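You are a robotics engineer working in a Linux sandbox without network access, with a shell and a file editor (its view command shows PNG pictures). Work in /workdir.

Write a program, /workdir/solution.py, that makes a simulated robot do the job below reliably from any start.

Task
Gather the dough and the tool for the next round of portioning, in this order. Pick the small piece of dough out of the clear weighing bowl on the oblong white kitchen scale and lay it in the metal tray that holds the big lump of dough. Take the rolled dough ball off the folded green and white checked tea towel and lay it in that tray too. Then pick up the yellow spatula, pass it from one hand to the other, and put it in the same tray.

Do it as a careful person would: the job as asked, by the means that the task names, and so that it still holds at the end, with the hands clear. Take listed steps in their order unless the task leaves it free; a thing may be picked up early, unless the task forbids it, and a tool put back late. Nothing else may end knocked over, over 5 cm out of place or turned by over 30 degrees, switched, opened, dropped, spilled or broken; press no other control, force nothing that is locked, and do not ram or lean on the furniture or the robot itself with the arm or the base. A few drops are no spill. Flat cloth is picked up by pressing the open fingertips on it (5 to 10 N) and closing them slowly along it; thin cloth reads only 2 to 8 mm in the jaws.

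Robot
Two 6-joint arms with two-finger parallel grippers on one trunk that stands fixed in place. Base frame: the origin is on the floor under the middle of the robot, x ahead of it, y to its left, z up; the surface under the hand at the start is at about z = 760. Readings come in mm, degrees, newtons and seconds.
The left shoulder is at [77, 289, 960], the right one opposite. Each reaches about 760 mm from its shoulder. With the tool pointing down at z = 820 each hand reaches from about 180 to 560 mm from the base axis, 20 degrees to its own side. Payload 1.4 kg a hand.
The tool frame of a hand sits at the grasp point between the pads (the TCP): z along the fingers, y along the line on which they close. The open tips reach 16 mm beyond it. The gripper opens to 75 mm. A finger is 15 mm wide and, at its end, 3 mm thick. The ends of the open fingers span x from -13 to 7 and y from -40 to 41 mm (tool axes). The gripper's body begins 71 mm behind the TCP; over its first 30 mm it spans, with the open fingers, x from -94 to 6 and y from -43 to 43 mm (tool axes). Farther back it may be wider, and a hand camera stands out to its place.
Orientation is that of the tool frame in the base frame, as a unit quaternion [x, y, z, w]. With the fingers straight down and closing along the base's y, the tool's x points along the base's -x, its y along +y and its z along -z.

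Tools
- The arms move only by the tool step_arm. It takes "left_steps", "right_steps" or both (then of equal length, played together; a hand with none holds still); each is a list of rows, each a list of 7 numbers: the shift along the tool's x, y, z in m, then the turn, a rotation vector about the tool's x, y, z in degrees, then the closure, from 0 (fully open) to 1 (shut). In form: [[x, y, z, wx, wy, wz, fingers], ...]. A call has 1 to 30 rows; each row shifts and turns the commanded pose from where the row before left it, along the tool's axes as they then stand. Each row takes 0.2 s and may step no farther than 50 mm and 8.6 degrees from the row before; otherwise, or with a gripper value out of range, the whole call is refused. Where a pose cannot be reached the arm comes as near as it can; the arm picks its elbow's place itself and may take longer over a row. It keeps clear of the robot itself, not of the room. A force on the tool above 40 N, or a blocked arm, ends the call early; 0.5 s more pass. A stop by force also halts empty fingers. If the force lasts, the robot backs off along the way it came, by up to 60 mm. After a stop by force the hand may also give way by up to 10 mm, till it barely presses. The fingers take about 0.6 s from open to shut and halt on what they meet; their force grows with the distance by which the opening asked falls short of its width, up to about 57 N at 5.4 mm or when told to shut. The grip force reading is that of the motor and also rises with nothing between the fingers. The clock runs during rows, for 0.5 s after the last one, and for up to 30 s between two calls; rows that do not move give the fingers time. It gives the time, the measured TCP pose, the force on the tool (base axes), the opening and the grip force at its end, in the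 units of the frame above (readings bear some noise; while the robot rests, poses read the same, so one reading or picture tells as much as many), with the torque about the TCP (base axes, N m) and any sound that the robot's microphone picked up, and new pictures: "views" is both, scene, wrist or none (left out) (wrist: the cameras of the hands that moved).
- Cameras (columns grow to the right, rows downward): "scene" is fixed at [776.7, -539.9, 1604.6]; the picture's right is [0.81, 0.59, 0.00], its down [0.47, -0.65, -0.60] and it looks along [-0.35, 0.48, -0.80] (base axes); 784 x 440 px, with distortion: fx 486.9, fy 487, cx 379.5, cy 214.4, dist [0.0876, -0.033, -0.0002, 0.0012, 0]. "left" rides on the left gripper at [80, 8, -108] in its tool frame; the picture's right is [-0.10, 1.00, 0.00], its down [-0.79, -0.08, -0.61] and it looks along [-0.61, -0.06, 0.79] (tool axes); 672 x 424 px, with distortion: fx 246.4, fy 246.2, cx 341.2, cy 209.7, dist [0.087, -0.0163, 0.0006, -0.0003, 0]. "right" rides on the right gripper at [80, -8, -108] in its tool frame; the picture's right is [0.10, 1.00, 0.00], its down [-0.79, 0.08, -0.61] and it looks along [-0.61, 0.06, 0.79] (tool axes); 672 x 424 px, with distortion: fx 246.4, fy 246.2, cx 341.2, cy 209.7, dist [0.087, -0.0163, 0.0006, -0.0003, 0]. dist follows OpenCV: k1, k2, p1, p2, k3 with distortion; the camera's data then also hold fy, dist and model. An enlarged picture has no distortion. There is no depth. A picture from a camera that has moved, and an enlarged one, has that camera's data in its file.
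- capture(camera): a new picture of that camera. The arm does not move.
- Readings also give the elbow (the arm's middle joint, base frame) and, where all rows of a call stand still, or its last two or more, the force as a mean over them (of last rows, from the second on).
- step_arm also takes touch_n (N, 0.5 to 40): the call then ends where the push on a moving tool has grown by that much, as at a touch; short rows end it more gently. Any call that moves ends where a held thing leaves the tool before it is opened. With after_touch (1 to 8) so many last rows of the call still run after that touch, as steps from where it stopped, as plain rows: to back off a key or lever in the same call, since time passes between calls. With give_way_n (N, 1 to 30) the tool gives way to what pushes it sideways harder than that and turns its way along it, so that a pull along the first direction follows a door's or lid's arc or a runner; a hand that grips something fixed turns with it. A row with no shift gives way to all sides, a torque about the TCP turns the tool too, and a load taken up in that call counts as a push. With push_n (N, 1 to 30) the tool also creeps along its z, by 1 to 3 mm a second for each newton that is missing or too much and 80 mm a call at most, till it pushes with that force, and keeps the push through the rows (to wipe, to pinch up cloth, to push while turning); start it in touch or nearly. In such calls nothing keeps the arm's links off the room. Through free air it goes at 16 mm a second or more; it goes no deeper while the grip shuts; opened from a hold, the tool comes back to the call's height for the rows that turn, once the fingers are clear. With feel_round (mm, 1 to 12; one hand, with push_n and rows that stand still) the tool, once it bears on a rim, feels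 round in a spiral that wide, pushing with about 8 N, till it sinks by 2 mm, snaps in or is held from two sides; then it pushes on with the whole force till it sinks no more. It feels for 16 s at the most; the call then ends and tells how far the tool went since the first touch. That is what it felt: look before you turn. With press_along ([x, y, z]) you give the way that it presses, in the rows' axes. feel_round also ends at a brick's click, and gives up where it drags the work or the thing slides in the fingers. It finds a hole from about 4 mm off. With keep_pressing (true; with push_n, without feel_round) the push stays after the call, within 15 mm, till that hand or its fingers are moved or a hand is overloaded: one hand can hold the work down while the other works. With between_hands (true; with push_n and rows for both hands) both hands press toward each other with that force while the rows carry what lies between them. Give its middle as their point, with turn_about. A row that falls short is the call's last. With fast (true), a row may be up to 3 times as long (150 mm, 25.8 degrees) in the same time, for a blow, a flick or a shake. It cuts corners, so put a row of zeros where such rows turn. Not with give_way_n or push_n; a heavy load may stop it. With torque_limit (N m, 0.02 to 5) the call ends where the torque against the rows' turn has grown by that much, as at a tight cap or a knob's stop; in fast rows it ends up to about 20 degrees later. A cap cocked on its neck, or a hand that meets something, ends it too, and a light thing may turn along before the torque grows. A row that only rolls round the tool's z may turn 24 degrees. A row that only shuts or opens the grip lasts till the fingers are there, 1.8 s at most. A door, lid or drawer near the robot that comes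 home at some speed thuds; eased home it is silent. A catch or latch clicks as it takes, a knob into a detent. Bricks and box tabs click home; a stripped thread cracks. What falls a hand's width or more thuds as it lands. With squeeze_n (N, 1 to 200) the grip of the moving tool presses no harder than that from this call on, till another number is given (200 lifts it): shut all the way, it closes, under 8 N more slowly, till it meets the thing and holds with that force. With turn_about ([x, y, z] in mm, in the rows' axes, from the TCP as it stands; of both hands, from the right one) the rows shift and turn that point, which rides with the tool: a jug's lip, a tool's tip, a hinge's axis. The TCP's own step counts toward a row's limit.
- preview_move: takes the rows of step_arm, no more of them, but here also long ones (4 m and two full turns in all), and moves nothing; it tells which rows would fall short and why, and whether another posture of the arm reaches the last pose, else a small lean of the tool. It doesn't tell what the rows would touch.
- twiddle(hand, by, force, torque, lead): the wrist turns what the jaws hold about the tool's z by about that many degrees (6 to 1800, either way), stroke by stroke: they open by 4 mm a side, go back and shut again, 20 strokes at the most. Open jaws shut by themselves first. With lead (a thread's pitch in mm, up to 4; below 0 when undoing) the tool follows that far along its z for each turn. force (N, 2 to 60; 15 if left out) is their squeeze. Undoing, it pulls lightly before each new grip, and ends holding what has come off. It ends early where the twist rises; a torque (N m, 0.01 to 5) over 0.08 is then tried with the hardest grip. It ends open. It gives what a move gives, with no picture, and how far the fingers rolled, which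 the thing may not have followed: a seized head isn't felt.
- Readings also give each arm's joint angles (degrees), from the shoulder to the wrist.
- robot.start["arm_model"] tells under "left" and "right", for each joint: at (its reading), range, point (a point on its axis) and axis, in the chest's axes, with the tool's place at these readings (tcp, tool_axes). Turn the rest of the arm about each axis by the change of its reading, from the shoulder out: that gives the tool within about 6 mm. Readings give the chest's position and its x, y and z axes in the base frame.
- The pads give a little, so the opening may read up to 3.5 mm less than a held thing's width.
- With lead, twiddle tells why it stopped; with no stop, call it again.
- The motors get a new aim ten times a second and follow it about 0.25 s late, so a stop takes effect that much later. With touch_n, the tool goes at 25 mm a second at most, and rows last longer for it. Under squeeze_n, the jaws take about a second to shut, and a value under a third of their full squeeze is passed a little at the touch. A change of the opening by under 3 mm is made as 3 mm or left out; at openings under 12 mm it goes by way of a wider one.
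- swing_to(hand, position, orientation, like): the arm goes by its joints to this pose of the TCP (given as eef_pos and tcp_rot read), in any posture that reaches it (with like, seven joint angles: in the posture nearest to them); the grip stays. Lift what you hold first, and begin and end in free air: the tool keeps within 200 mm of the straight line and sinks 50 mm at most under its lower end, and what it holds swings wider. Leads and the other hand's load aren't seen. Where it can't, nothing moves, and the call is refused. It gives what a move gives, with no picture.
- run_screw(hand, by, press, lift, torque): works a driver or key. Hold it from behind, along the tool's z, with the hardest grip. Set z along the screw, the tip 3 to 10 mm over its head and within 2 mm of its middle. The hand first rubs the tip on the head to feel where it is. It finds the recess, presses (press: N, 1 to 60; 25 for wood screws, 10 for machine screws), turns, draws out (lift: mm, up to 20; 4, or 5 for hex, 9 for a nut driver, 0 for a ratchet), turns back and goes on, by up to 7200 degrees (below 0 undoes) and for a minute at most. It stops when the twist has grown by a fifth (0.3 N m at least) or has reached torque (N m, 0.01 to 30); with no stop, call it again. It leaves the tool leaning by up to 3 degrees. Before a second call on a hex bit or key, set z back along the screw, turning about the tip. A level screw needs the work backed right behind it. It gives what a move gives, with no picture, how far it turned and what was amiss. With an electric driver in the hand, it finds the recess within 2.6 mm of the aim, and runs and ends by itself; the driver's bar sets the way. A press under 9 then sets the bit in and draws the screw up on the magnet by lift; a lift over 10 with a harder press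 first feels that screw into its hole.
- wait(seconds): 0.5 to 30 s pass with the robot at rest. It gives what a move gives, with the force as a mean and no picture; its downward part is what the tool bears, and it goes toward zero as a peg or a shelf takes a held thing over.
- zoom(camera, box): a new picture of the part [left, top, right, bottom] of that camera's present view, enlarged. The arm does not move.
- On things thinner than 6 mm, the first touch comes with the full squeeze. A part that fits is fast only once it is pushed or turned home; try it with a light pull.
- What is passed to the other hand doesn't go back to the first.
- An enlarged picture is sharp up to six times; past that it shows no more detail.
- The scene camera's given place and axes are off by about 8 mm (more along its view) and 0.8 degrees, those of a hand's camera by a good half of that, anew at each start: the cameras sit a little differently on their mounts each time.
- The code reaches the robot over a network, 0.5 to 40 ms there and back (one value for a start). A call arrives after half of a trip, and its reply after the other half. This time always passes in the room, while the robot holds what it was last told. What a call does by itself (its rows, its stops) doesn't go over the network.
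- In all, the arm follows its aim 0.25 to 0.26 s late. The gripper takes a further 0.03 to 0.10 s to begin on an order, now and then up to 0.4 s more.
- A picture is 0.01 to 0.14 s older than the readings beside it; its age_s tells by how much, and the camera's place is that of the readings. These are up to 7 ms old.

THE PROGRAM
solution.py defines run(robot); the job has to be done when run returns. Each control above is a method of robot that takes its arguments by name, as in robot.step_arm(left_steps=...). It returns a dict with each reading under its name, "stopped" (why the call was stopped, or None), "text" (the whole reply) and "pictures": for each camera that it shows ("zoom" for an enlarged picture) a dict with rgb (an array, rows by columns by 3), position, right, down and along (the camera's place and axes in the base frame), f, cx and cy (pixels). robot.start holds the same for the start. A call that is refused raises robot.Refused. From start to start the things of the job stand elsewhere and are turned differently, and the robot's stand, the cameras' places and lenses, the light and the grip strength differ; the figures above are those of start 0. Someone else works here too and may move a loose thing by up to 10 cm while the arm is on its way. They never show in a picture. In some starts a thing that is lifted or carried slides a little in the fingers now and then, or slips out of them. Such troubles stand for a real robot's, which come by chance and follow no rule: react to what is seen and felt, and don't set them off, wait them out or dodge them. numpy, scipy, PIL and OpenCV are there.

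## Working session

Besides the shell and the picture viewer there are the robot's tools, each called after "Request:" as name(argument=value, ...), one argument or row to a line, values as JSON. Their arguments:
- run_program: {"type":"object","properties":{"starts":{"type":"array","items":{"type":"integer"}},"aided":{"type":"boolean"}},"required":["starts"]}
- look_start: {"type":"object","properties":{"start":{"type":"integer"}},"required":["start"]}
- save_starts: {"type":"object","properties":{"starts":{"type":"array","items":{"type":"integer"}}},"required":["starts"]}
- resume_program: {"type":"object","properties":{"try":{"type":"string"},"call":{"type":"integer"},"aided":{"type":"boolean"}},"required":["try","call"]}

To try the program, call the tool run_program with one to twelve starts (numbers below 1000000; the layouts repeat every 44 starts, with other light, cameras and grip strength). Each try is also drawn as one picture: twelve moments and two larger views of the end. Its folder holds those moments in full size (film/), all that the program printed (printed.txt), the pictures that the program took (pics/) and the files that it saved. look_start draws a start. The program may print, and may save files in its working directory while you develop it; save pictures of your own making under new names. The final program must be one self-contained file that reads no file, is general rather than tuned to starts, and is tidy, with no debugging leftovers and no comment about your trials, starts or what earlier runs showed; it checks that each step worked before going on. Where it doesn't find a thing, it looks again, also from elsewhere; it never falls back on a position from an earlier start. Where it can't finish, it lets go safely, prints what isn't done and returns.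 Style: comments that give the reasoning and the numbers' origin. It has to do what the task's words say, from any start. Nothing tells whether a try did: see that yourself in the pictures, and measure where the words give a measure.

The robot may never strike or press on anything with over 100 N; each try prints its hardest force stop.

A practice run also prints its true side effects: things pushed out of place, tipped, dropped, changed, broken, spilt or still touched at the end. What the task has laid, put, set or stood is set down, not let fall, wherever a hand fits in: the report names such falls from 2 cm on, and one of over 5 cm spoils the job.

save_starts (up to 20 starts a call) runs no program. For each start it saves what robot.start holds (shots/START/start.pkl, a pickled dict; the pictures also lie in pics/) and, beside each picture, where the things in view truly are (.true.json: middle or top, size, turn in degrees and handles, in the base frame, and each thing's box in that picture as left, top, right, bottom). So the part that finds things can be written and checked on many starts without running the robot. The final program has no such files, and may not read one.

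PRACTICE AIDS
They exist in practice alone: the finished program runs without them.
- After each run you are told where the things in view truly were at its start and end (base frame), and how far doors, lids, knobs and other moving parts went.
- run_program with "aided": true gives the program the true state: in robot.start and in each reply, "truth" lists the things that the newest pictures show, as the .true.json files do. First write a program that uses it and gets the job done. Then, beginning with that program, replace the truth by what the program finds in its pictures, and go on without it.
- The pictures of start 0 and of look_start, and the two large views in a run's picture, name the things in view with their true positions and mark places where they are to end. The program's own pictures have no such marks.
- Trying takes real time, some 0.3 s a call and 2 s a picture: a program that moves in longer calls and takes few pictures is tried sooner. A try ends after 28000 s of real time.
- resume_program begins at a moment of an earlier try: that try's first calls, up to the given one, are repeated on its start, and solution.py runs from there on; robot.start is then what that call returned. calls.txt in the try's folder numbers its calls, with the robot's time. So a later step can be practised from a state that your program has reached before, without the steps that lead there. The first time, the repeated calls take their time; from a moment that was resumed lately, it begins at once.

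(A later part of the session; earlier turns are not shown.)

```bash
cd /workdir; cat src/e_eyes.py src/f_move.py
```

```text
# ---------------------------------------------------------------- looking

# The beam that carries the arms overhangs the table.
BEAM_FRONT, BEAM_END, BEAM_TOP = 157.0, 433.0, 853.0
BEAM = block((-76, BEAM_FRONT), (-BEAM_END, BEAM_END), (787, BEAM_TOP), step=25)


def on_towel(spot):
    """Whether green checks show on a ring round a bit of dough."""
    rings = spot.at(TOWEL + DOUGH_MIDDLE) + np.vstack([25 * CIRCLE, 30 * CIRCLE, 35 * CIRCLE])
    return spot.view.sample(spot.view.green, rings).mean() > 0.1


class Eyes:
    """Takes the pictures and keeps the calibration up to date with them."""

    def __init__(self, robot, calibration, arms):
        self.robot, self.calibration, self.arms = robot, calibration, arms
        self.white = {name: white_of(p["rgb"]) for name, p in robot.start["pictures"].items()}

    def take(self, camera, picture=None, veil=None):
        """A new view (or one of a picture just taken), not yet used for the calibration."""
        picture = picture or self.robot.capture(camera=camera)["pictures"][camera]
        joints = self.arms[camera].joints if camera in self.arms else None
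        view = View(camera, joints, picture, self.white[camera])
        view.pose = self.calibration.camera(view)
        for hand, arm in self.arms.items():
            if camera in (hand, "scene"):
                for part in hand_parts(arm.opening):
                    view.cover(view.hidden, placed(arm.pose, part))
        if camera == "scene":
            view.cover(view.hidden, BEAM)
        if veil is not None:
            view.unveil(veil)
        view.spots = dough_blobs(view) + towel_checks(view)
        return view

    def look(self, camera, veil=None):
        view = self.take(camera, veil=veil)
        self.calibration.sight(view)
        return view

    def refreshed(self, views):
        """Earlier views, placed by the calibration as it now stands."""
        for view in views:
            view.pose = self.calibration.camera(view)
        return views

    def learn(self, view):
        """Use a view of the undisturbed table, and make landmarks of what is new in it."""
        calibration = self.calibration
        view.pose = calibration.camera(view)
        rough = view.camera != "scene" and calibration.doubt(view.camera) > 2.5
        spatula = find_spatula(view, play=(5, 5, 20, 30, 30, 20) if rough else (1, 1, 20, 30, 30, 4))
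        if spatula is not None and view.shows(placed(spatula, SPATULA_ENDS)).all():
            rays = unit((placed(spatula, SPATULA_ENDS) - view.pose[0]) @ view.pose[1])
            view.spots += [Spot(kind, view, ray) for kind, ray in zip(("blade", "ring"), rays)]
        calibration.sight(view)
        if view.camera != "scene" and len(view.paired) < 2:
            return
        new = {}
        for spot in view.spots:
            level = self.level_of(spot)
            known = calibration.marks[[kind == spot.kind for kind in calibration.kinds]]
            if spot.whole and level and (spot.miss(known) > 16).all():
                new[calibration.add_mark(spot, *level)] = spot
        if new:
            calibration.sight(view, new)

    @staticmethod
    def level_of(spot):
        """A spot's level and the doubt in it, if its kind and surroundings tell them."""
        if spot.kind == "check":
            return TOWEL - 6, 2.0       # the cloth's middle lies lower than its folds
        if spot.kind != "dough":
            return SPATULA_LEVEL + SPATULA_ENDS[int(spot.kind == "ring"), 2], 0.8
        level = TRAY_FLOOR + DOUGH_MIDDLE
        if spot.slimness > 1.3 or not 11 < spot.size(level) < 16.5:
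            return None
        if on_towel(spot):
            return TOWEL + DOUGH_MIDDLE, 1.5
        company = sum(s.kind == "dough" and s.miss(spot.at(level)) < 90 for s in spot.view.spots)
        return (level, 1.0) if company >= 3 else None

    def find_fingertips(self, views):
        """Fix the camera's place on its hand by the open fingers, which stay dark in all views."""
        view, hand = views[0], views[0].camera
        brightest = np.max([v.grey / np.percentile(v.grey, 85) for v in views], 0).clip(0, 0.7)
        for sign in (-1, 1):
            view.pose = self.calibration.mounted(hand)
            points = finger(OPEN, sign)
            end = points[points[:, 2] > -12]
            tip = end[end[:, 2] > 5].mean(0)
            # The finger's end as it should look, drawn eight times as fine, and sought 24 px round.
            corner = view.pixels(tip).astype(int) - [14, 20]
            outline = cv2.convexHull(((view.pixels(end) - corner + 0.5) * 8).astype("i"))
            drawing = cv2.fillConvexPoly(np.ones((256, 224), np.float32), outline, 0)
            drawing = cv2.resize(drawing, (28, 32), interpolation=cv2.INTER_AREA)
            left, top = corner - 24
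            window = brightest[top:top + 80, left:left + 76].astype(np.float32)
            match = cv2.matchTemplate(window, drawing, cv2.TM_CCOEFF_NORMED)
            _, likeness, _, best = cv2.minMaxLoc(ndimage.zoom(match, 193 / 49))
            if likeness > 0.8:
                seen = view.rays(view.pixels(tip) + np.array(best) / 4 - 24)[0]
                self.calibration.sight_own(hand, tip, seen)
        self.refreshed(views)


# ---------------------------------------------------------------- moving

def dead_band(q):
    """By how many degrees friction keeps each joint behind its aim: up to 10 mm at the tips.

    Fitted to moves in free air, less 15 %, so that a joint rather stops short than overshoots.
    """
    return 0.85 * ([0.18, 0.17, 0.5, 0.2, 0.3, 0.27]
                   + abs(gravity_torques(q)) * [0, 0.07, 0.01, 0.13, 0, 0])


def between(hand, start, end, t):
    """The joints at the shares t of the way between two postures.

    The TCP goes round the arm's base, out and up at even rates, so it never sags on the way.
    """
    ends = forward_kinematics(hand, np.array([start, end]))[0] - arm_base(hand)
    polar = np.column_stack([atan2(ends[:, 1], ends[:, 0]), np.hypot(*ends.T[:2]), ends[:, 2]])
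    azimuth, out, up = (polar[0] + np.outer(t, polar[1] - polar[0])).T
    places = arm_base(hand) + np.column_stack([out * cos(azimuth), out * sin(azimuth), up])
    rots = forward_kinematics(hand, start + np.outer(t, end - start))[1]
    q = inverse_kinematics(hand, (places, rots))
    # Out of reach the elbow stays bent; its neighbours make up for that, or the tips would dip.
    q += np.outer((LOWEST[2] - 3 - q[:, 2]).clip(0), [0, -0.49, 1, -0.51, 0, 0])
    return q.clip(np.minimum(LOWEST - 3, start), np.maximum(HIGHEST + 3, start))


def steps_along(hand, path):
    """The shifts (m) and turns of step_arm's rows that lead the tool along a path of joints."""
    places, rots = forward_kinematics(hand, path)
    shifts, turns = chained(undone((places[:-1], rots[:-1])), (places[1:], rots[1:]))
    return np.hstack([shifts / 1000, Rotation.from_matrix(turns).as_rotvec(degrees=True)])


def rows_needed(steps, shift, angle):
    """How many rows of at most a shift and an angle each step takes."""
    return (np.linalg.norm(steps.reshape(-1, 2, 3), axis=2) / [shift / 1000, angle]).max(1)


class Arm:
    """One arm, moved by true poses."""

    def __init__(self, robot, calibration, hand):
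        self.robot, self.calibration, self.hand = robot, calibration, hand
        self.joints, self.opening = joints_read(robot.start, hand), OPEN
        self.aim, self.closure = self.joints, 0.0      # what was last commanded
        self.lead = np.zeros(6)        # where each joint's aim is meant to be in its dead band
        self.load = None               # points of what it holds, in the tool frame

    @property
    def pose(self):
        return self.calibration.true_pose(self.hand, self.joints)

    def spare(self, pose):
        return spare_travel(self.calibration.joints_for(self.hand, pose))

    def shifted(self, pose, shift=0.0):
        """The pose shifted, and tilted away from the arm's base as far as the reach requires."""
        x, y, _ = pose[0] - arm_base(self.hand)
        rots = turn(unit(np.array([y, -x, 0])), np.arange(0.0, 30)) @ pose[1]
        spare = self.spare((pose[0] + shift, rots))
        return pose[0] + shift, rots[np.minimum(spare, 0).argmax()]

    def above(self, pose, height):
        """A pose to come down from. Far out it lies a little inward, so that on the way down all
        joints keep turning one way, whatever small corrections are made."""
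        stretch = np.interp(self.calibration.joints_for(self.hand, pose)[2], [50, 80], [0.3, 0])
        return self.shifted(pose, height * (Z - stretch * unit((pose[0] - arm_base(self.hand))
                                                               * [1, 1, 0])))

    def play(self, aims, **options):
        """Command joints one after another, and rest a row, so that the arm has settled.

        Returns False if a row fell short, which ends the call.
        """
        path = [self.aim]
        for aim in (*aims, aims[-1]):  # a row may take 50 mm and 8.6 degrees
            parts = int(rows_needed(steps_along(self.hand, np.array([path[-1], aim])), 45, 8)[0])
            path += list(np.linspace(path[-1], aim, parts + 2)[1:])
        rows = [[*map(float, step), self.closure] for step in steps_along(self.hand, np.array(path))]
        for first in range(0, len(rows), 30):
            reply = self.robot.step_arm(**{self.hand + "_steps": rows[first:first + 30]}, **options)
            self.aim = self.joints = joints_read(reply, self.hand)
            self.opening = reply[self.hand + "_gripper_width"]
            if reply["stopped"]:
                raise Trouble(f"the {self.hand} arm was stopped: {reply['stopped']}")
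            if any("out of reach" in key for key in reply):
                return False
        self.aim = self.trued(aims[-1])
        return True

    def trued(self, aim):
        """The aim, corrected by where the joints have come to rest.

        Rows are relative, so the aim is only known to 1 mm and 0.1 degrees. At full stretch that
        is several degrees of the elbow, much more than the dead band leaves open.
        """
        steps = slopes(lambda q: steps_along(self.hand, np.array([aim, q]))[0], aim)
        doubt = np.linalg.inv(steps) * ([0.001] * 3 + [0.1] * 3)
        cov, band = doubt @ doubt.T, dead_band(aim)
        surprise = self.joints + self.lead * band - aim
        return aim + cov @ np.linalg.solve(cov + np.diag((0.7 * band) ** 2), surprise)

    def aims_to(self, end, pace):
        """Aims that bring the joints to end with the least jerk, since the soft arm rings.

        A joint that turns round only moves once its aim has crossed the dead band, so the aim
        jumps across. It never lies beyond the band, so what the tips meet is pressed lightly.
        """
        way = steps_along(self.hand, between(self.hand, self.joints, end, np.linspace(0, 1, 20)))
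        t = np.linspace(0, 1, int(1.9 * rows_needed(way, pace, 2 + pace / 6).sum()) + 4)
        path = between(self.hand, self.joints, end, t ** 3 * (10 - 15 * t + 6 * t * t))
        leads = [(self.aim - self.joints) / dead_band(self.joints)]
        for change, band in zip(np.diff(path, axis=0), dead_band(path[1:])):
            leads.append((leads[-1].clip(-1, 1) + 20 * change / band).clip(-1, 1))
        self.lead = leads[-1]
        return (path + leads * dead_band(path))[1:]

    def go(self, pose, pace=40.0):
        """Ease to a pose at up to pace mm a row."""
        end = between(self.hand, self.joints, self.calibration.joints_for(self.hand, pose), [1])[0]
        near = np.linalg.norm(self.calibration.true_pose(self.hand, end)[0] - pose[0]) < 8
        if not (near and any(self.play(self.aims_to(end, pace)) for _ in range(3))
                or self.miss(pose) < 8):
            raise Trouble(f"the {self.hand} arm can't reach {pose[0].round()}")

    def miss(self, pose):
        return np.linalg.norm(self.pose[0] - pose[0])

    def settle(self, pose, within=2.0):
        """Creep to a pose. Friction lets the arm stop some mm off, so try up to three times."""
        for _ in range(3):
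            self.go(pose, pace=8)
            if self.miss(pose) < within:
                break
        if self.miss(pose) > 10:
            raise Trouble(f"the {self.hand} hand is held up {self.miss(pose):.0f} mm short")

    def set_fingers(self, opening, **options):
        """Open or close to a width, and return the width at which the fingers stop."""
        self.closure = float(1 - min(opening, OPEN) / OPEN)
        self.play([self.aim] * 3, **options)
        return self.opening

    def open(self, opening=OPEN):
        self.load = None
        self.set_fingers(opening)


# ---------------------------------------------------------------- keeping clear

HAND = np.vstack(hand_parts(0.0))
SPREAD = np.zeros_like(HAND)           # how each point moves for a mm of opening
SPREAD[:2 * len(finger(0, 1)), 1] = np.repeat([0.5, -0.5], len(finger(0, 1)))
# The room that each point needs: the tips come close to the surface, while 2 degrees of doubt
# and the rims' own few mm make it a centimetre for the body.
NEEDS = np.interp(np.linalg.norm(HAND - TIP * Z, axis=1), [8, 30, 70], [1.0, 4.0, 10.0])


class Tray:
    """A tray's lie, and where there is dough in it (on a grid that moves with the tray)."""
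    CELLS = np.column_stack(combinations(*[np.arange(-128.0, 129, 2)] * 2, [0.0]))

    def __init__(self, lie, views):
        self.lie, self.filled = lie, np.zeros(len(self.CELLS), bool)
        self.take_stock(views)

    def cells(self):
        return placed(level_pose(self.lie, TRAY_FLOOR + DOUGH_MIDDLE), self.CELLS)

    def take_stock(self, views):
        """Dough hides the floor behind it, so it counts where most views agree on it."""
        shown = np.array([view.shows(self.cells()) for view in views])
        dough = np.array([view.sample(view.dough, self.cells()) for view in views]) * shown
        self.filled = np.where(shown.any(0), dough.sum(0) > 0.6 * shown.sum(0), self.filled)

    def stocked(self, point):
        """Whether there was dough at a point when stock was last taken."""
        return (np.linalg.norm((self.cells()[self.filled] - point)[:, :2], axis=1) < 6).any()

    def holds(self, points):
        return TRAY.share(*own_plane(self.lie, points)) < 0.97


class Room:
    """A map of how high things stand. The hands come from above, so nothing else is needed."""
    CORNER, CELL, SHAPE = np.array([-100.0, -900.0]), 2.0, (560, 900)
    REACHES = (0, 2, 4, 6, 10, 14, 18)         # the distances at which gap() feels sideways

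    def __init__(self):
        self.trays, self.checks = [], np.zeros((0, 3))
        self.bowl = self.scale = None  # the bowl's lie, and the one it has in its place on the scale
        self.redraw()

    def index(self, points):
        x, y = np.moveaxis(np.rint((points[..., :2] - self.CORNER) / self.CELL).astype(int), -1, 0)
        return x.clip(0, self.SHAPE[0] - 1) * self.SHAPE[1] + y.clip(0, self.SHAPE[1] - 1)

    def widened(self, heights, reach):
        disc = cv2.getStructuringElement(cv2.MORPH_ELLIPSE, (2 * int(reach / self.CELL) + 1,) * 2)
        return cv2.dilate(heights.reshape(self.SHAPE), disc).ravel()

    def redraw(self):
        grid = self.CORNER + self.CELL * np.column_stack(combinations(*map(np.arange, self.SHAPE)))
        heights = np.full(len(grid), TABLE, np.float32)

        def stand(where, level):
            np.maximum(heights, np.where(where, level, 0), out=heights)

        def near(points, reach):
            marked = np.zeros(len(grid), np.uint8)
            marked[self.index(points)] = 1
            return self.widened(marked, reach) > 0

        stand((grid[:, 0] < BEAM_FRONT + 4) & (abs(grid[:, 1]) < BEAM_END + 4), BEAM_TOP)
        stand(near(self.checks, 30), TOWEL)
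        for tray in self.trays:
            share = TRAY.share(*own_plane(tray.lie, grid))
            stand(share < 1.04, np.where(share < 0.89, TRAY_FLOOR, TRAY.level))
            stand(near(tray.cells()[tray.filled], 4), TRAY_FLOOR + 40)
        if self.bowl is not None:
            # The bowl's floor is flat to 0.62 of the rim and curves up from there. The scale
            # lies crosswise under it, and its keys stand out on one side or the other.
            share = BOWL.share(*own_plane(self.bowl, grid))
            stand(share < 1.02, BOWL_FLOOR + np.interp(share, [0.62, 0.72, 0.8, 1], [0, 4, 15, 63]))
            x, y = own_plane(self.scale, grid)
            stand((abs(x) < 82) & (abs(y) < 140), SCALE)
        self.heights = [self.widened(heights, reach) for reach in self.REACHES]
        self.spaces = self.CELL * ndimage.distance_transform_edt(
            heights.reshape(self.SHAPE) <= TRAY_FLOOR).ravel()

    def level(self, points):
        return self.heights[0][self.index(points)]

    def space(self, points):
        """How far the bare table or tray floor extends round points."""
        return self.spaces[self.index(points)]

    def gap(self, points):
        """The points' distance from the things; below 0, how deep they are in them."""
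        index, z = self.index(points), points[..., 2].astype(np.float32)
        gap = z - self.heights[0][index]
        for reach, heights in zip(self.REACHES[1:], self.heights[1:]):
            gap = np.minimum(gap, np.hypot(np.float32(reach), (z - heights[index]).clip(0)))
        return gap

    def crowding(self, poses, opening):
        """By how much the hand at each pose lacks the room that it needs."""
        points = HAND + np.multiply.outer(opening, SPREAD)
        return (NEEDS - self.gap(placed(poses, points))).max(-1).clip(0)


def cheapest(costs, surcharge):
    """The index and value of the least cost + surcharge(indices); the latter is slow and >= 0."""
    order = np.argsort(costs)[:np.isfinite(costs).sum()]
    best = (None, np.inf)
    for first in range(0, len(order), 200):
        batch = order[first:first + 200]
        if costs[batch[0]] >= best[1]:
            break
        totals = costs[batch] + surcharge(batch)
        if totals.min() < best[1]:
            best = (batch[totals.argmin()], totals.min())
    return best


def picked(poses, index):
    return poses[0][index], poses[1][index]


def strain(arm, poses, least=0.0):
    """A cost for poses: none in mid range, some near a joint's limit, endless beyond."""
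    spare = arm.spare(poses)
    return np.where(spare < least, np.inf, (1 - spare / 15).clip(0) * 1.5)


def steepness(axes):
    """By how many degrees axes are off the level."""
    return np.degrees(np.arcsin(abs(axes[..., 2]).clip(0, 1)))


def travel(arm, room, goal):
    """Go to a pose: up as far as needed, across, and down. A load is carried low and slowly."""
    points = np.vstack([HAND + arm.opening * SPREAD] + [arm.load] * (arm.load is not None))
    start, ways = arm.pose, []
    for level in np.arange(min(start[0][2], goal[0][2]), TABLE + 290, 15):
        ends = [arm.shifted(pose, max(level - pose[0][2], 0) * Z) for pose in (start, goal)]
        joints = between(arm.hand, *(arm.calibration.joints_for(arm.hand, end) for end in ends),
                         np.linspace(0, 1, 40))
        gap = room.gap(placed(arm.calibration.true_pose(arm.hand, joints), points)).min()
        ways.append((gap, ends))
        if gap >= 18:
            break
    up, over = max(ways, key=lambda way: way[0], default=(0, (start, goal)))[1]
    pace = 45 if arm.load is None else 30
    if up[0][2] > start[0][2] + 1:
        arm.go(up, pace / 2)
    arm.go(over, pace)
    if over[0][2] > goal[0][2] + 1:
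        arm.go(goal, pace / 2)
```

```bash
cd /workdir; cat src/g_plan.py src/h_bench.py
```

```text
# ---------------------------------------------------------------- planning grips and places
# Costs are in mm of missing room, or what is judged to be as bad as that.

def plan_look(arm, own_view, points, level, tilts, lean=0.0, roll=0.0):
    """The pose at a level from which a hand's camera sees points best: many, near, from above.

    The hand stays on this side of the points, since tall packets stand behind the things.
    """
    farthest = np.median(np.linalg.norm((points - arm_base(arm.hand))[:, :2], axis=1))
    azimuth, out, tilt = combinations(np.arange(-75, 76, 5), np.arange(200, max(farthest, 260), 20),
                                      tilts)
    places = arm_base(arm.hand) * [1, 1, 0] + np.column_stack(
        [out * cos(azimuth), out * sin(azimuth), level + 0 * out])
    poses = places, pointing(arm.hand, places, tilt, lean, roll)
    cameras = chained(poses, arm.calibration.mounted(arm.hand))
    away = points - cameras[0][:, None]
    shown = own_view.shows(placed(own_view.pose, away @ cameras[1]))
    worth = (shown * -away[..., 2] / (away ** 2).sum(-1)).sum(1)
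    allowed = (arm.spare(poses) > 3) & ((places[:, 0] > 240) | (abs(places[:, 1]) > 480))
    return picked(poses, np.where(allowed, worth, -1).argmax())


PAD = np.array([-0.5, 0.0, 9.0])       # where dough sits best: its middle 7 mm in from the tips
TIP_CORNERS = np.array([[-4.0, 0, TIP], [6.5, 0, TIP]])
STILL = np.zeros(3), np.eye(3)


def plan_dough_grip(arm, room, middle, radius, focus, motion=STILL):
    """The best pose and opening for taking a bit of dough, as (cost, pose, opening).

    Far out the fingers have to tilt to reach, and then the palm comes near the bowl's rim.
    With a motion, the cost is what it would be once the dough and all round it have so moved.
    """
    heading, tilt, bank = combinations(np.arange(-120, 121, 5), np.arange(-36, 67, 3),
                                       np.arange(-20, 21, 5))
    x, y, _ = motion[1].T @ (placed(motion, middle[None])[0] - arm_base(arm.hand))
    rots = turn(Z, atan2(y, x) + heading) @ turn(X, bank) @ turn(Y, -tilt) @ DOWN
    closing = rots[:, :, 1]
    # Lengthwise or askew, a piece needs more opening and may twist out. Leave 7 mm a side.
    extra = 2 * (np.hypot(radius, closing @ focus) - radius)
    opening = 2 * radius + extra + 14
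    # Tilted tips reach lower. They must stay within 8.5 mm under the middle, off the floor,
    # so the dough then sits less deep between them, towards their corner.
    sunk = (8.5 - (opening / 2 + 2.6) * abs(closing[:, 2])
            + (rots[:, 2] @ (TIP_CORNERS - TIP_CORNERS[1]).T).min(1))
    inward = (PAD - TIP_CORNERS[1]) / 7
    depth = (sunk / (rots[:, 2] @ inward).clip(0.1)).clip(None, 7)
    poses = middle - rotated(rots, TIP_CORNERS[1] + np.outer(depth, inward)), rots
    costs = (strain(arm, chained(motion, poses)) + 0.02 * abs(tilt) + 0.05 * abs(bank)
             + 0.004 * abs(heading) + 0.3 * extra + 0.3 * (7 - depth) ** 2)
    best, cost = cheapest(costs, lambda i: room.crowding(picked(poses, i), opening[i]))
    return (cost, None, None) if best is None else (cost, picked(poses, best), opening[best])


RIM_OPENING = 36.0


def motion_between(lie, goal):
    return chained(level_pose(goal, 0), undone(level_pose(lie, 0)))


def drawn_in(arm, room, yaw):
    """The bowl's lie 30 mm nearer to an arm. It still stands firm: the plate's radius is 53."""
    return np.r_[room.scale[:2] + 30 * unit(arm_base(arm.hand)[:2] - room.scale[:2]), yaw]


def plan_bowl_turn(arm, room, *dough):
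    """The lie of the bowl, drawn in and turned, that makes dough easiest to take: (cost, lie)."""
    best = np.inf, None
    for angle in sorted(range(-105, 106, 15), key=abs):
        lie, cost = drawn_in(arm, room, room.scale[2] + angle), 0.03 * abs(angle)
        if cost < best[0]:
            cost += plan_dough_grip(arm, room, *dough, motion_between(room.bowl, lie))[0]
        best = min(best, (cost, lie), key=lambda plan: plan[0])
    return best


def plan_stroke(arm, room, goal):
    """How to slide the bowl by its rim as far as one grip allows on the way to a lie.

    It is turned while drawn in, where more of the rim is within reach. Returns the tool's pose
    in the bowl's frame and the lies to go through.
    """
    corners = [drawn_in(arm, room, lie[2]) for lie in (room.bowl, goal)]
    way = [room.bowl]
    for corner in corners * int(abs(goal[2] - room.bowl[2]) > 10) + [goal]:
        parts = int(np.ceil(np.linalg.norm(corner - way[-1]) / 16))
        way += list(np.linspace(way[-1], corner, parts + 1)[1:])
    # The fingers straddle the wall, which leans out by 18 degrees, and go 22 mm down it.
    which, flip, tilt = combinations(np.arange(0, len(BOWL.points), 2), [-90, 90],
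                                     np.arange(-45, 46, 5))
    walls = turn(Z, BOWL.normals[which]) @ turn(Y, 18.0)
    rots = walls @ turn(Z, flip) @ turn(Y, tilt) @ DOWN
    rim = np.column_stack([BOWL.points[which], np.full(len(which), BOWL.level)])
    grips = rim - 22 * walls[:, :, 2] - rots @ TIP_MIDDLE, rots
    strains = np.maximum.accumulate(
        [strain(arm, chained(level_pose(lie, 0), grips)) for lie in way])
    covered = np.minimum(np.linalg.norm(np.diff(way, axis=0), axis=1).cumsum(), 200)
    costs = strains[1:] + 0.04 * abs(tilt) + 0.2 * (200 - covered[:, None])
    poses = chained(level_pose(room.bowl, 0), grips)
    best, _ = cheapest(costs.min(0), lambda i: room.crowding(picked(poses, i), RIM_OPENING))
    if best is None:
        raise Trouble("the bowl's rim is out of reach")
    return picked(grips, best), way[1:costs[:, best].argmin() + 2]


def plan_dough_place(arm, room, tray, held_at, keep_free):
    """The best pose for laying down dough, held at a point of the tool, as (cost, pose)."""
    spots = placed(level_pose(tray.lie, TRAY_FLOOR + DOUGH_MIDDLE + 3.5), np.column_stack(
        combinations(*[np.arange(-100.0, 101, 10)] * 2, [0.0])))
    space = room.space(spots)
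    if keep_free is not None:
        space = np.minimum(space, np.linalg.norm(spots[:, None] - keep_free, axis=2).min(1))
    which, tilt, roll = combinations(np.flatnonzero(space > 16), np.arange(0, 61, 5),
                                     np.arange(-60, 61, 30))
    if not len(which):
        return np.inf, None
    rots = pointing(arm.hand, spots[which], tilt, 0.0, roll)
    poses = spots[which] - rots @ held_at, rots
    costs = (strain(arm, poses) + 0.03 * tilt + 0.1 * steepness(rots[:, :, 1])
             + 0.2 * (40 - space[which]).clip(0) + 0.003 * np.linalg.norm(
                 poses[0] - arm.pose[0], axis=1))
    best, cost = cheapest(costs, lambda i: room.crowding(picked(poses, i), 38.0))
    return cost, None if best is None else picked(poses, best)


# The handle is free from -16 to 64. One hand takes it by the blade, which is about the centre
# of mass, the other by the ring. Both close on its sides, one from each face of the spatula.
BY_BLADE, BY_RING = 0.0, 48.0
HANDLE_OPENING, STANDOFF = 36.0, 55.0
TIP_MIDDLE = np.array([1.0, 0.0, TIP])
OVER = turn(X, 180.0)


def backed(poses, distance):
    return poses[0] - distance * poses[1][..., 2], poses[1]


def handle_grips(along, yaw, tilt, lean, depth):
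    """Tool poses in the spatula's frame: from above, with the tips depth past the handle's middle."""
    rots = turn(X, lean) @ turn(Z, yaw) @ turn(Y, tilt) @ DOWN
    # A tip is 10 mm wide; tilted or leant, its lowest corner is what counts.
    rise = 5 * abs(sin(tilt)) + 9 * abs(sin(lean)) - depth
    return np.column_stack([along + 0 * rise, 0 * rise, rise]) - rots @ TIP_MIDDLE, rots


def plan_spatula_grip(arm, room, lying, along, yaw):
    """The best grip for taking the spatula up, as (cost, tool pose in the spatula's frame)."""
    tilt, lean = combinations(np.arange(-30, 51, 5), np.arange(-15, 16, 5))
    grips = handle_grips(along, yaw + 0 * tilt, tilt, lean, 3.5)
    poses = chained(lying, grips)
    costs = strain(arm, poses) + 0.05 * abs(tilt) + 0.4 * abs(lean)
    # The tips are meant to touch, so judge the room from a little higher.
    best, cost = cheapest(costs, lambda i: room.crowding(
        (poses[0][i] + 3 * Z, poses[1][i]), HANDLE_OPENING))
    return cost, None if best is None else picked(grips, best)


def spatula_beds(room, tray):
    """The poses in which the spatula fits on the tray's bare floor, and their costs."""
    x, y, yaw = combinations(*[np.arange(-104.0, 105, 13)] * 2, np.arange(0, 360, 15))
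    beds = chained(level_pose(tray.lie, TRAY_FLOOR + 3.5),
                   (np.column_stack([x, y, 0 * x]), turn(Z, yaw)))
    outline = placed(beds, SPATULA[SPATULA[:, 2] < -3])
    inside = tray.holds(outline.reshape(-1, 3)).reshape(outline.shape[:2])
    space = (inside * room.space(outline)).min(1)
    return picked(beds, space > 3), 0.3 * (20 - space[space > 3]).clip(0)


def plan_spatula_place(arm, room, beds, grip):
    """The best pose of the hand for laying the spatula down, as (cost, pose).

    Held from below, it is laid face down. Far out the hand has to lean, and sets the blade
    down on an edge, which leaves it 10 mm to tip at the most.
    """
    if not len(beds[1]):
        return np.inf, None
    which, roll = combinations(np.arange(len(beds[1])), np.arange(-30, 31, 10))
    lying = chained(picked(beds[0], which), (np.zeros(3), turn(X, roll + 180 * (grip[1][2, 2] > 0))))
    tips = np.column_stack(combinations([-4, 6.5], [-13, 13], [TIP]))
    blade = np.column_stack(combinations([-50], [-20, 20], [-2.5, 2.5]))
    lowest = placed(lying, np.vstack([placed(grip, tips), blade]))[..., 2].min(1)
    poses = chained((lying[0] + np.outer(TRAY_FLOOR + 3 - lowest, Z), lying[1]), grip)
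    costs = strain(arm, poses) + beds[1][which] + 0.12 * abs(roll)
    best, cost = cheapest(costs, lambda i: room.crowding(picked(poses, i), 20.0))
    return cost, None if best is None else picked(poses, best)


def taking_grips(giving):
    """Grips from the other face, by the handle's other end, as (cost, grip).

    The tips go 5 mm past the handle, and have to stay 15 mm from the giving fingers.
    """
    def fingers(grip):
        return placed(grip, np.vstack([finger(12, 1), finger(12, -1)]))

    by_ring = placed(giving, TIP_MIDDLE[None])[0, 0] < (BY_BLADE + BY_RING) / 2
    face = np.zeros(3), OVER if giving[1][2, 2] < 0 else np.eye(3)
    for yaw, tilt in itertools.product([0, 180], range(-20, 41, 10)):
        grip = chained(face, picked(handle_grips(
            BY_RING if by_ring else BY_BLADE, *np.array([[yaw], [tilt], [0]]), 8.5), 0))
        if cdist(fingers(grip), fingers(giving)).min() > 15:
            # The camera sees 90 mm of the spatula on its own side of the fingers, 170 mm beyond.
            yield 0.04 * abs(tilt) + 1.0 * (by_ring and grip[1][0, 0] < 0), grip


def plan_meeting(giver, taker, room, giving, taking):
    """Where the hands meet, face to face in front of the robot: (cost, the spatula's pose)."""
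    x, y, z, swing, dip, spin = combinations(
        np.arange(300, 501, 50), np.arange(-120, 121, 60), [100, 135, 170],
        *[np.arange(-40, 41, 20)] * 2, np.arange(0, 360, 30))
    rots = turn(Z, swing) @ turn(X, dip - 90 * SIDE[giver.hand]) @ turn(Z, spin)
    meetings = np.column_stack([x, y, TABLE + z]), rots @ OVER if giving[1][2, 2] > 0 else rots
    costs = 0.02 * (z - 100) + 0.01 * (abs(swing) + abs(dip)) + 0.005 * (abs(y) + abs(x - 350))
    stops = [(arm, backed(grip, back)) for arm, grip in ((giver, giving), (taker, taking))
             for back in (0, STANDOFF)]
    for arm, grip in stops:
        left = np.isfinite(costs)
        if left.any():
            costs[left] += strain(arm, chained(picked(meetings, left), grip), least=4)

    def crowding(i):                   # with 25 mm to spare below, since the hands swing in
        lower = meetings[0][i] - 25 * Z, meetings[1][i]
        return (10 - room.gap(placed(lower, SPATULA)).min(1)).clip(0) + sum(
            room.crowding(chained(lower, grip), OPEN) for _, grip in stops)

    best, cost = cheapest(costs, crowding)
    return cost, None if best is None else picked(meetings, best)


def plan_pass(room, beds, givings):
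    """The best of some (cost, giver, taker, giving grip), with all that follows from it.

    Returns the giver, its grip, the taker's grip and the spatula's pose where they meet.
    """
    options = [(cost + more, giver, taker, giving, taking) for cost, giver, taker, giving in givings
               if giving is not None for more, taking in taking_grips(giving)]
    least, best = np.inf, None
    for cost, giver, taker, giving, taking in sorted(options, key=lambda option: option[0]):
        if cost + 2 < least:           # no meeting is free, so don't hunt for gains under 2
            cost += plan_spatula_place(taker, room, beds, taking)[0]
        if cost + 2 < least:
            more, meeting = plan_meeting(giver, taker, room, giving, taking)
            if cost + more < least:
                least, best = cost + more, (giver, giving, taking, meeting)
    if least > 30:
        raise Trouble("the hands can't both pass the spatula on and reach the tray with it")
    return best


# ---------------------------------------------------------------- getting to know the table

# Level, tilts, lean and roll of the looks that calibrate a hand. They differ in every wrist joint,
# and keep the tips 60 mm above the bowl, the tallest thing within reach.
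STANCES = [(TABLE + 210, (0, 10), 0, 0), (TABLE + 180, (20, 30), 15, 45),
           (TABLE + 180, (10, 20, 30), -15, -45), (TABLE + 240, (20, 30, 40), 0, 0),
           (TABLE + 180, (0, 10, 20), 0, 80), (TABLE + 180, (0, 10, 20), 0, -80)]


class Bench:
    """The arms, the cameras and what is known about the table."""

    def __init__(self, robot):
        self.calibration = Calibration(robot.start)
        self.arms = {hand: Arm(robot, self.calibration, hand) for hand in SIDE}
        self.eyes = Eyes(robot, self.calibration, self.arms)
        self.room, self.tray = Room(), None
        self.first = {name: self.eyes.take(name, picture)
                      for name, picture in robot.start["pictures"].items()}
        self.views = []                # those of the survey

    def other(self, arm):
        return self.arms[OTHER[arm.hand]]

    @staticmethod
    def parking(arm):
        """Out to the side and up: clear of the other arm's way and of the scene camera's view."""
        place = arm_base(arm.hand) + [163, 163 * SIDE[arm.hand], 60]
        return place, pointing(arm.hand, place)

    def parked(self, arm):
        return arm.miss(self.parking(arm)) < 40

    def park(self, *arms):
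        for arm in arms:
            if not self.parked(arm):
                travel(arm, self.room, self.parking(arm))
                if arm.load is None and arm.closure:
                    arm.open()

    def move(self, arm, pose):
        self.park(self.other(arm))
        travel(arm, self.room, pose)

    def withdraw(self):
        """After a mishap, draw the empty hands out of whatever they are near."""
        for arm in self.arms.values():
            if arm.load is None and not self.parked(arm):
                arm.open(max(arm.opening, HANDLE_OPENING))
                arm.go(backed(arm.pose, 25), pace=10)
                self.park(arm)

    def overview(self):
        self.park(*self.arms.values())
        return self.eyes.look("scene")

    def look_at(self, arm, place, radius, height=165, veil=None):
        """A view from above of a place, and as far as possible of a circle round it."""
        points = place + np.vstack([radius * CIRCLE, 30 * CIRCLE, 15 * CIRCLE])
        self.move(arm, plan_look(arm, self.first[arm.hand], points, TABLE + height, range(0, 51, 10)))
        return self.eyes.look(arm.hand, veil)

    def look_round(self, near=None):
        """Views from one place after another, for as long as they are asked for."""
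        yield self.overview()
        sweep = [(arm, arm_base(arm.hand) * [1, 1, 0] + [out * cos(a), out * sin(a), TABLE])
                 for arm in self.arms.values() for out in (330, 560) for a in (-60, -20, 20, 60)]
        if near is not None:
            sweep.sort(key=lambda stop: np.linalg.norm(stop[1] - near))
            sweep = [(sweep[0][0], near)] + sweep[:5]
        for arm, place in sweep:
            yield self.look_at(arm, place, 130)

    def calibrate(self):
        """Let each hand look at the landmarks until its errors are known."""
        self.park(*self.arms.values())
        self.views.append(self.eyes.take("scene"))
        self.eyes.learn(self.views[0])
        if len(self.calibration.marks) < 5:
            raise Trouble("the scene camera shows neither the towel nor the dough balls")
        # Balls that merge in the scene's picture are worth a look too. The hand that is nearer
        # goes first, and finds more landmarks for the other.
        dough = [spot.at(TRAY_FLOOR) for spot in self.views[0].spots if spot.kind == "dough"]
        for hand in sorted(SIDE, key=lambda hand: -SIDE[hand] * self.calibration.marks[:, 1].mean()):
            arm, views, fresh = self.arms[hand], [], [self.first[hand]]
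            for stance in STANCES:
                sights = np.vstack([self.calibration.marks, *dough])
                self.move(arm, plan_look(arm, self.first[hand], sights, *stance))
                fresh.append(self.eyes.take(hand))
                if not views and len(fresh) < 4:
                    continue
                if not views:
                    self.eyes.find_fingertips(fresh)
                for view in sorted(fresh, key=lambda v: -sum(spot.whole for spot in v.spots)):
                    self.eyes.learn(view)
                views, fresh = views + fresh, []
                if sum(len(view.paired) >= 5 for view in views) >= 3:
                    break
            if self.calibration.doubt(hand) > 2.5:
                raise Trouble(f"the {hand} hand's camera recognises nothing on the table")
            self.views += views
        self.eyes.refreshed(self.views)

    def search(self, what, find):
        """What find(views) makes of the survey's views, with more of them if it needs more."""
        more = self.look_round()
        while (found := find(self.views)) is None:
            self.views.append(next(more, None))
            if self.views[-1] is None:
                raise Trouble(f"{what} is nowhere to be seen")
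        return found

    def survey(self):
        self.calibrate()
        self.tray = self.search("the tray with the lump of dough", find_work_tray)
        self.room.trays = [self.tray]
        marks, kinds = self.calibration.marks, np.array(self.calibration.kinds)
        balls = marks[(kinds == "dough") & (marks[:, 2] < TOWEL + 5) & ~self.tray.holds(marks)]
        if len(balls) > 3:
            self.room.trays += filter(None, [find_tray(self.views, np.median(balls, 0))])
        self.room.checks = marks[kinds == "check"]
        self.room.redraw()

    def loose_dough(self, view):
        """The bits of dough in a view that are no part of a tray's stock, as (blob, middle)."""
        for blob in view.spots:
            if blob.kind != "dough":
                continue
            middle, bowl = blob.at(BOWL_FLOOR + DOUGH_MIDDLE), self.room.bowl
            if bowl is None or BOWL.share(*own_plane(bowl, middle)) > 0.8:
                middle = blob.at((TOWEL if on_towel(blob) else TRAY_FLOOR) + DOUGH_MIDDLE)
            # A ball's radius is 13 mm, a piece's 11 to 16 by the side from which it is seen.
            if 8 < blob.size(middle[2]) < 23 and not any(
                    tray.stocked(middle) for tray in self.room.trays):
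                yield blob, middle

    def bowl_round(self, view, place):
        """The lie of the bowl round a bit of dough, if its rim shows and stands clear of the trays."""
        lie, score = BOWL.fit([view], place, 85)
        clear = all(TRAY.share(*own_plane(tray.lie, lie)) > 1.3 for tray in self.room.trays)
        return lie if score > 0.3 and clear else None

    def find_bowl(self, views):
        """The bowl's lie, and the place of the piece of dough in it."""
        for view in views:
            for blob, middle in self.loose_dough(view):
                place = blob.at(BOWL_FLOOR + DOUGH_MIDDLE)
                if (steepness(unit(place - view.pose[0])) > 20 and not on_towel(blob)
                        and not any(tray.holds(middle) for tray in self.room.trays)
                        and (lie := self.bowl_round(view, place)) is not None):
                    return lie, place
        return None

    def find_ball(self, views):
        return next((middle for view in views for blob, middle in self.loose_dough(view)
                     if on_towel(blob)), None)

    def tray_has_moved(self, views):
        """Check the work tray's lie, and follow it if its rim shows clearly better elsewhere."""
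        stayed = TRAY.fit(views, self.tray.lie, 4)[1]
        lie, score = TRAY.follow(views, self.tray.lie, 110)
        if score < max(0.35, 1.5 * stayed):
            return False
        self.tray.lie = lie
        self.room.redraw()
        return True


def find_tray(views, inside):
    """The tray round a point. A true rim scores over 0.5, chance edges under 0.4."""
    for view in views:
        lie, score = TRAY.fit([view], inside, 125)
        if score > 0.42:
            return Tray(lie, views)
    return None


def find_work_tray(views):
    """The tray round the lump, the only dough that covers a disc of 20 mm radius in all views."""
    x, y = np.meshgrid(np.arange(50.0, 900, 3), np.arange(-800.0, 800, 3))
    points = np.stack([x, y, 0 * x + TRAY_FLOOR + 15], -1)
    shown = np.array([view.shows(points) for view in views])
    dough = np.array([view.sample(ndimage.binary_closing(view.dough, iterations=2), points)
                      for view in views]) * shown
    radii = 3 * ndimage.distance_transform_edt((dough.sum(0) > 0.75 * shown.sum(0))
                                               & (shown.sum(0) >= 2))
    return find_tray(views, points[radii == radii.max()][0]) if radii.max() > 20 else None
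```

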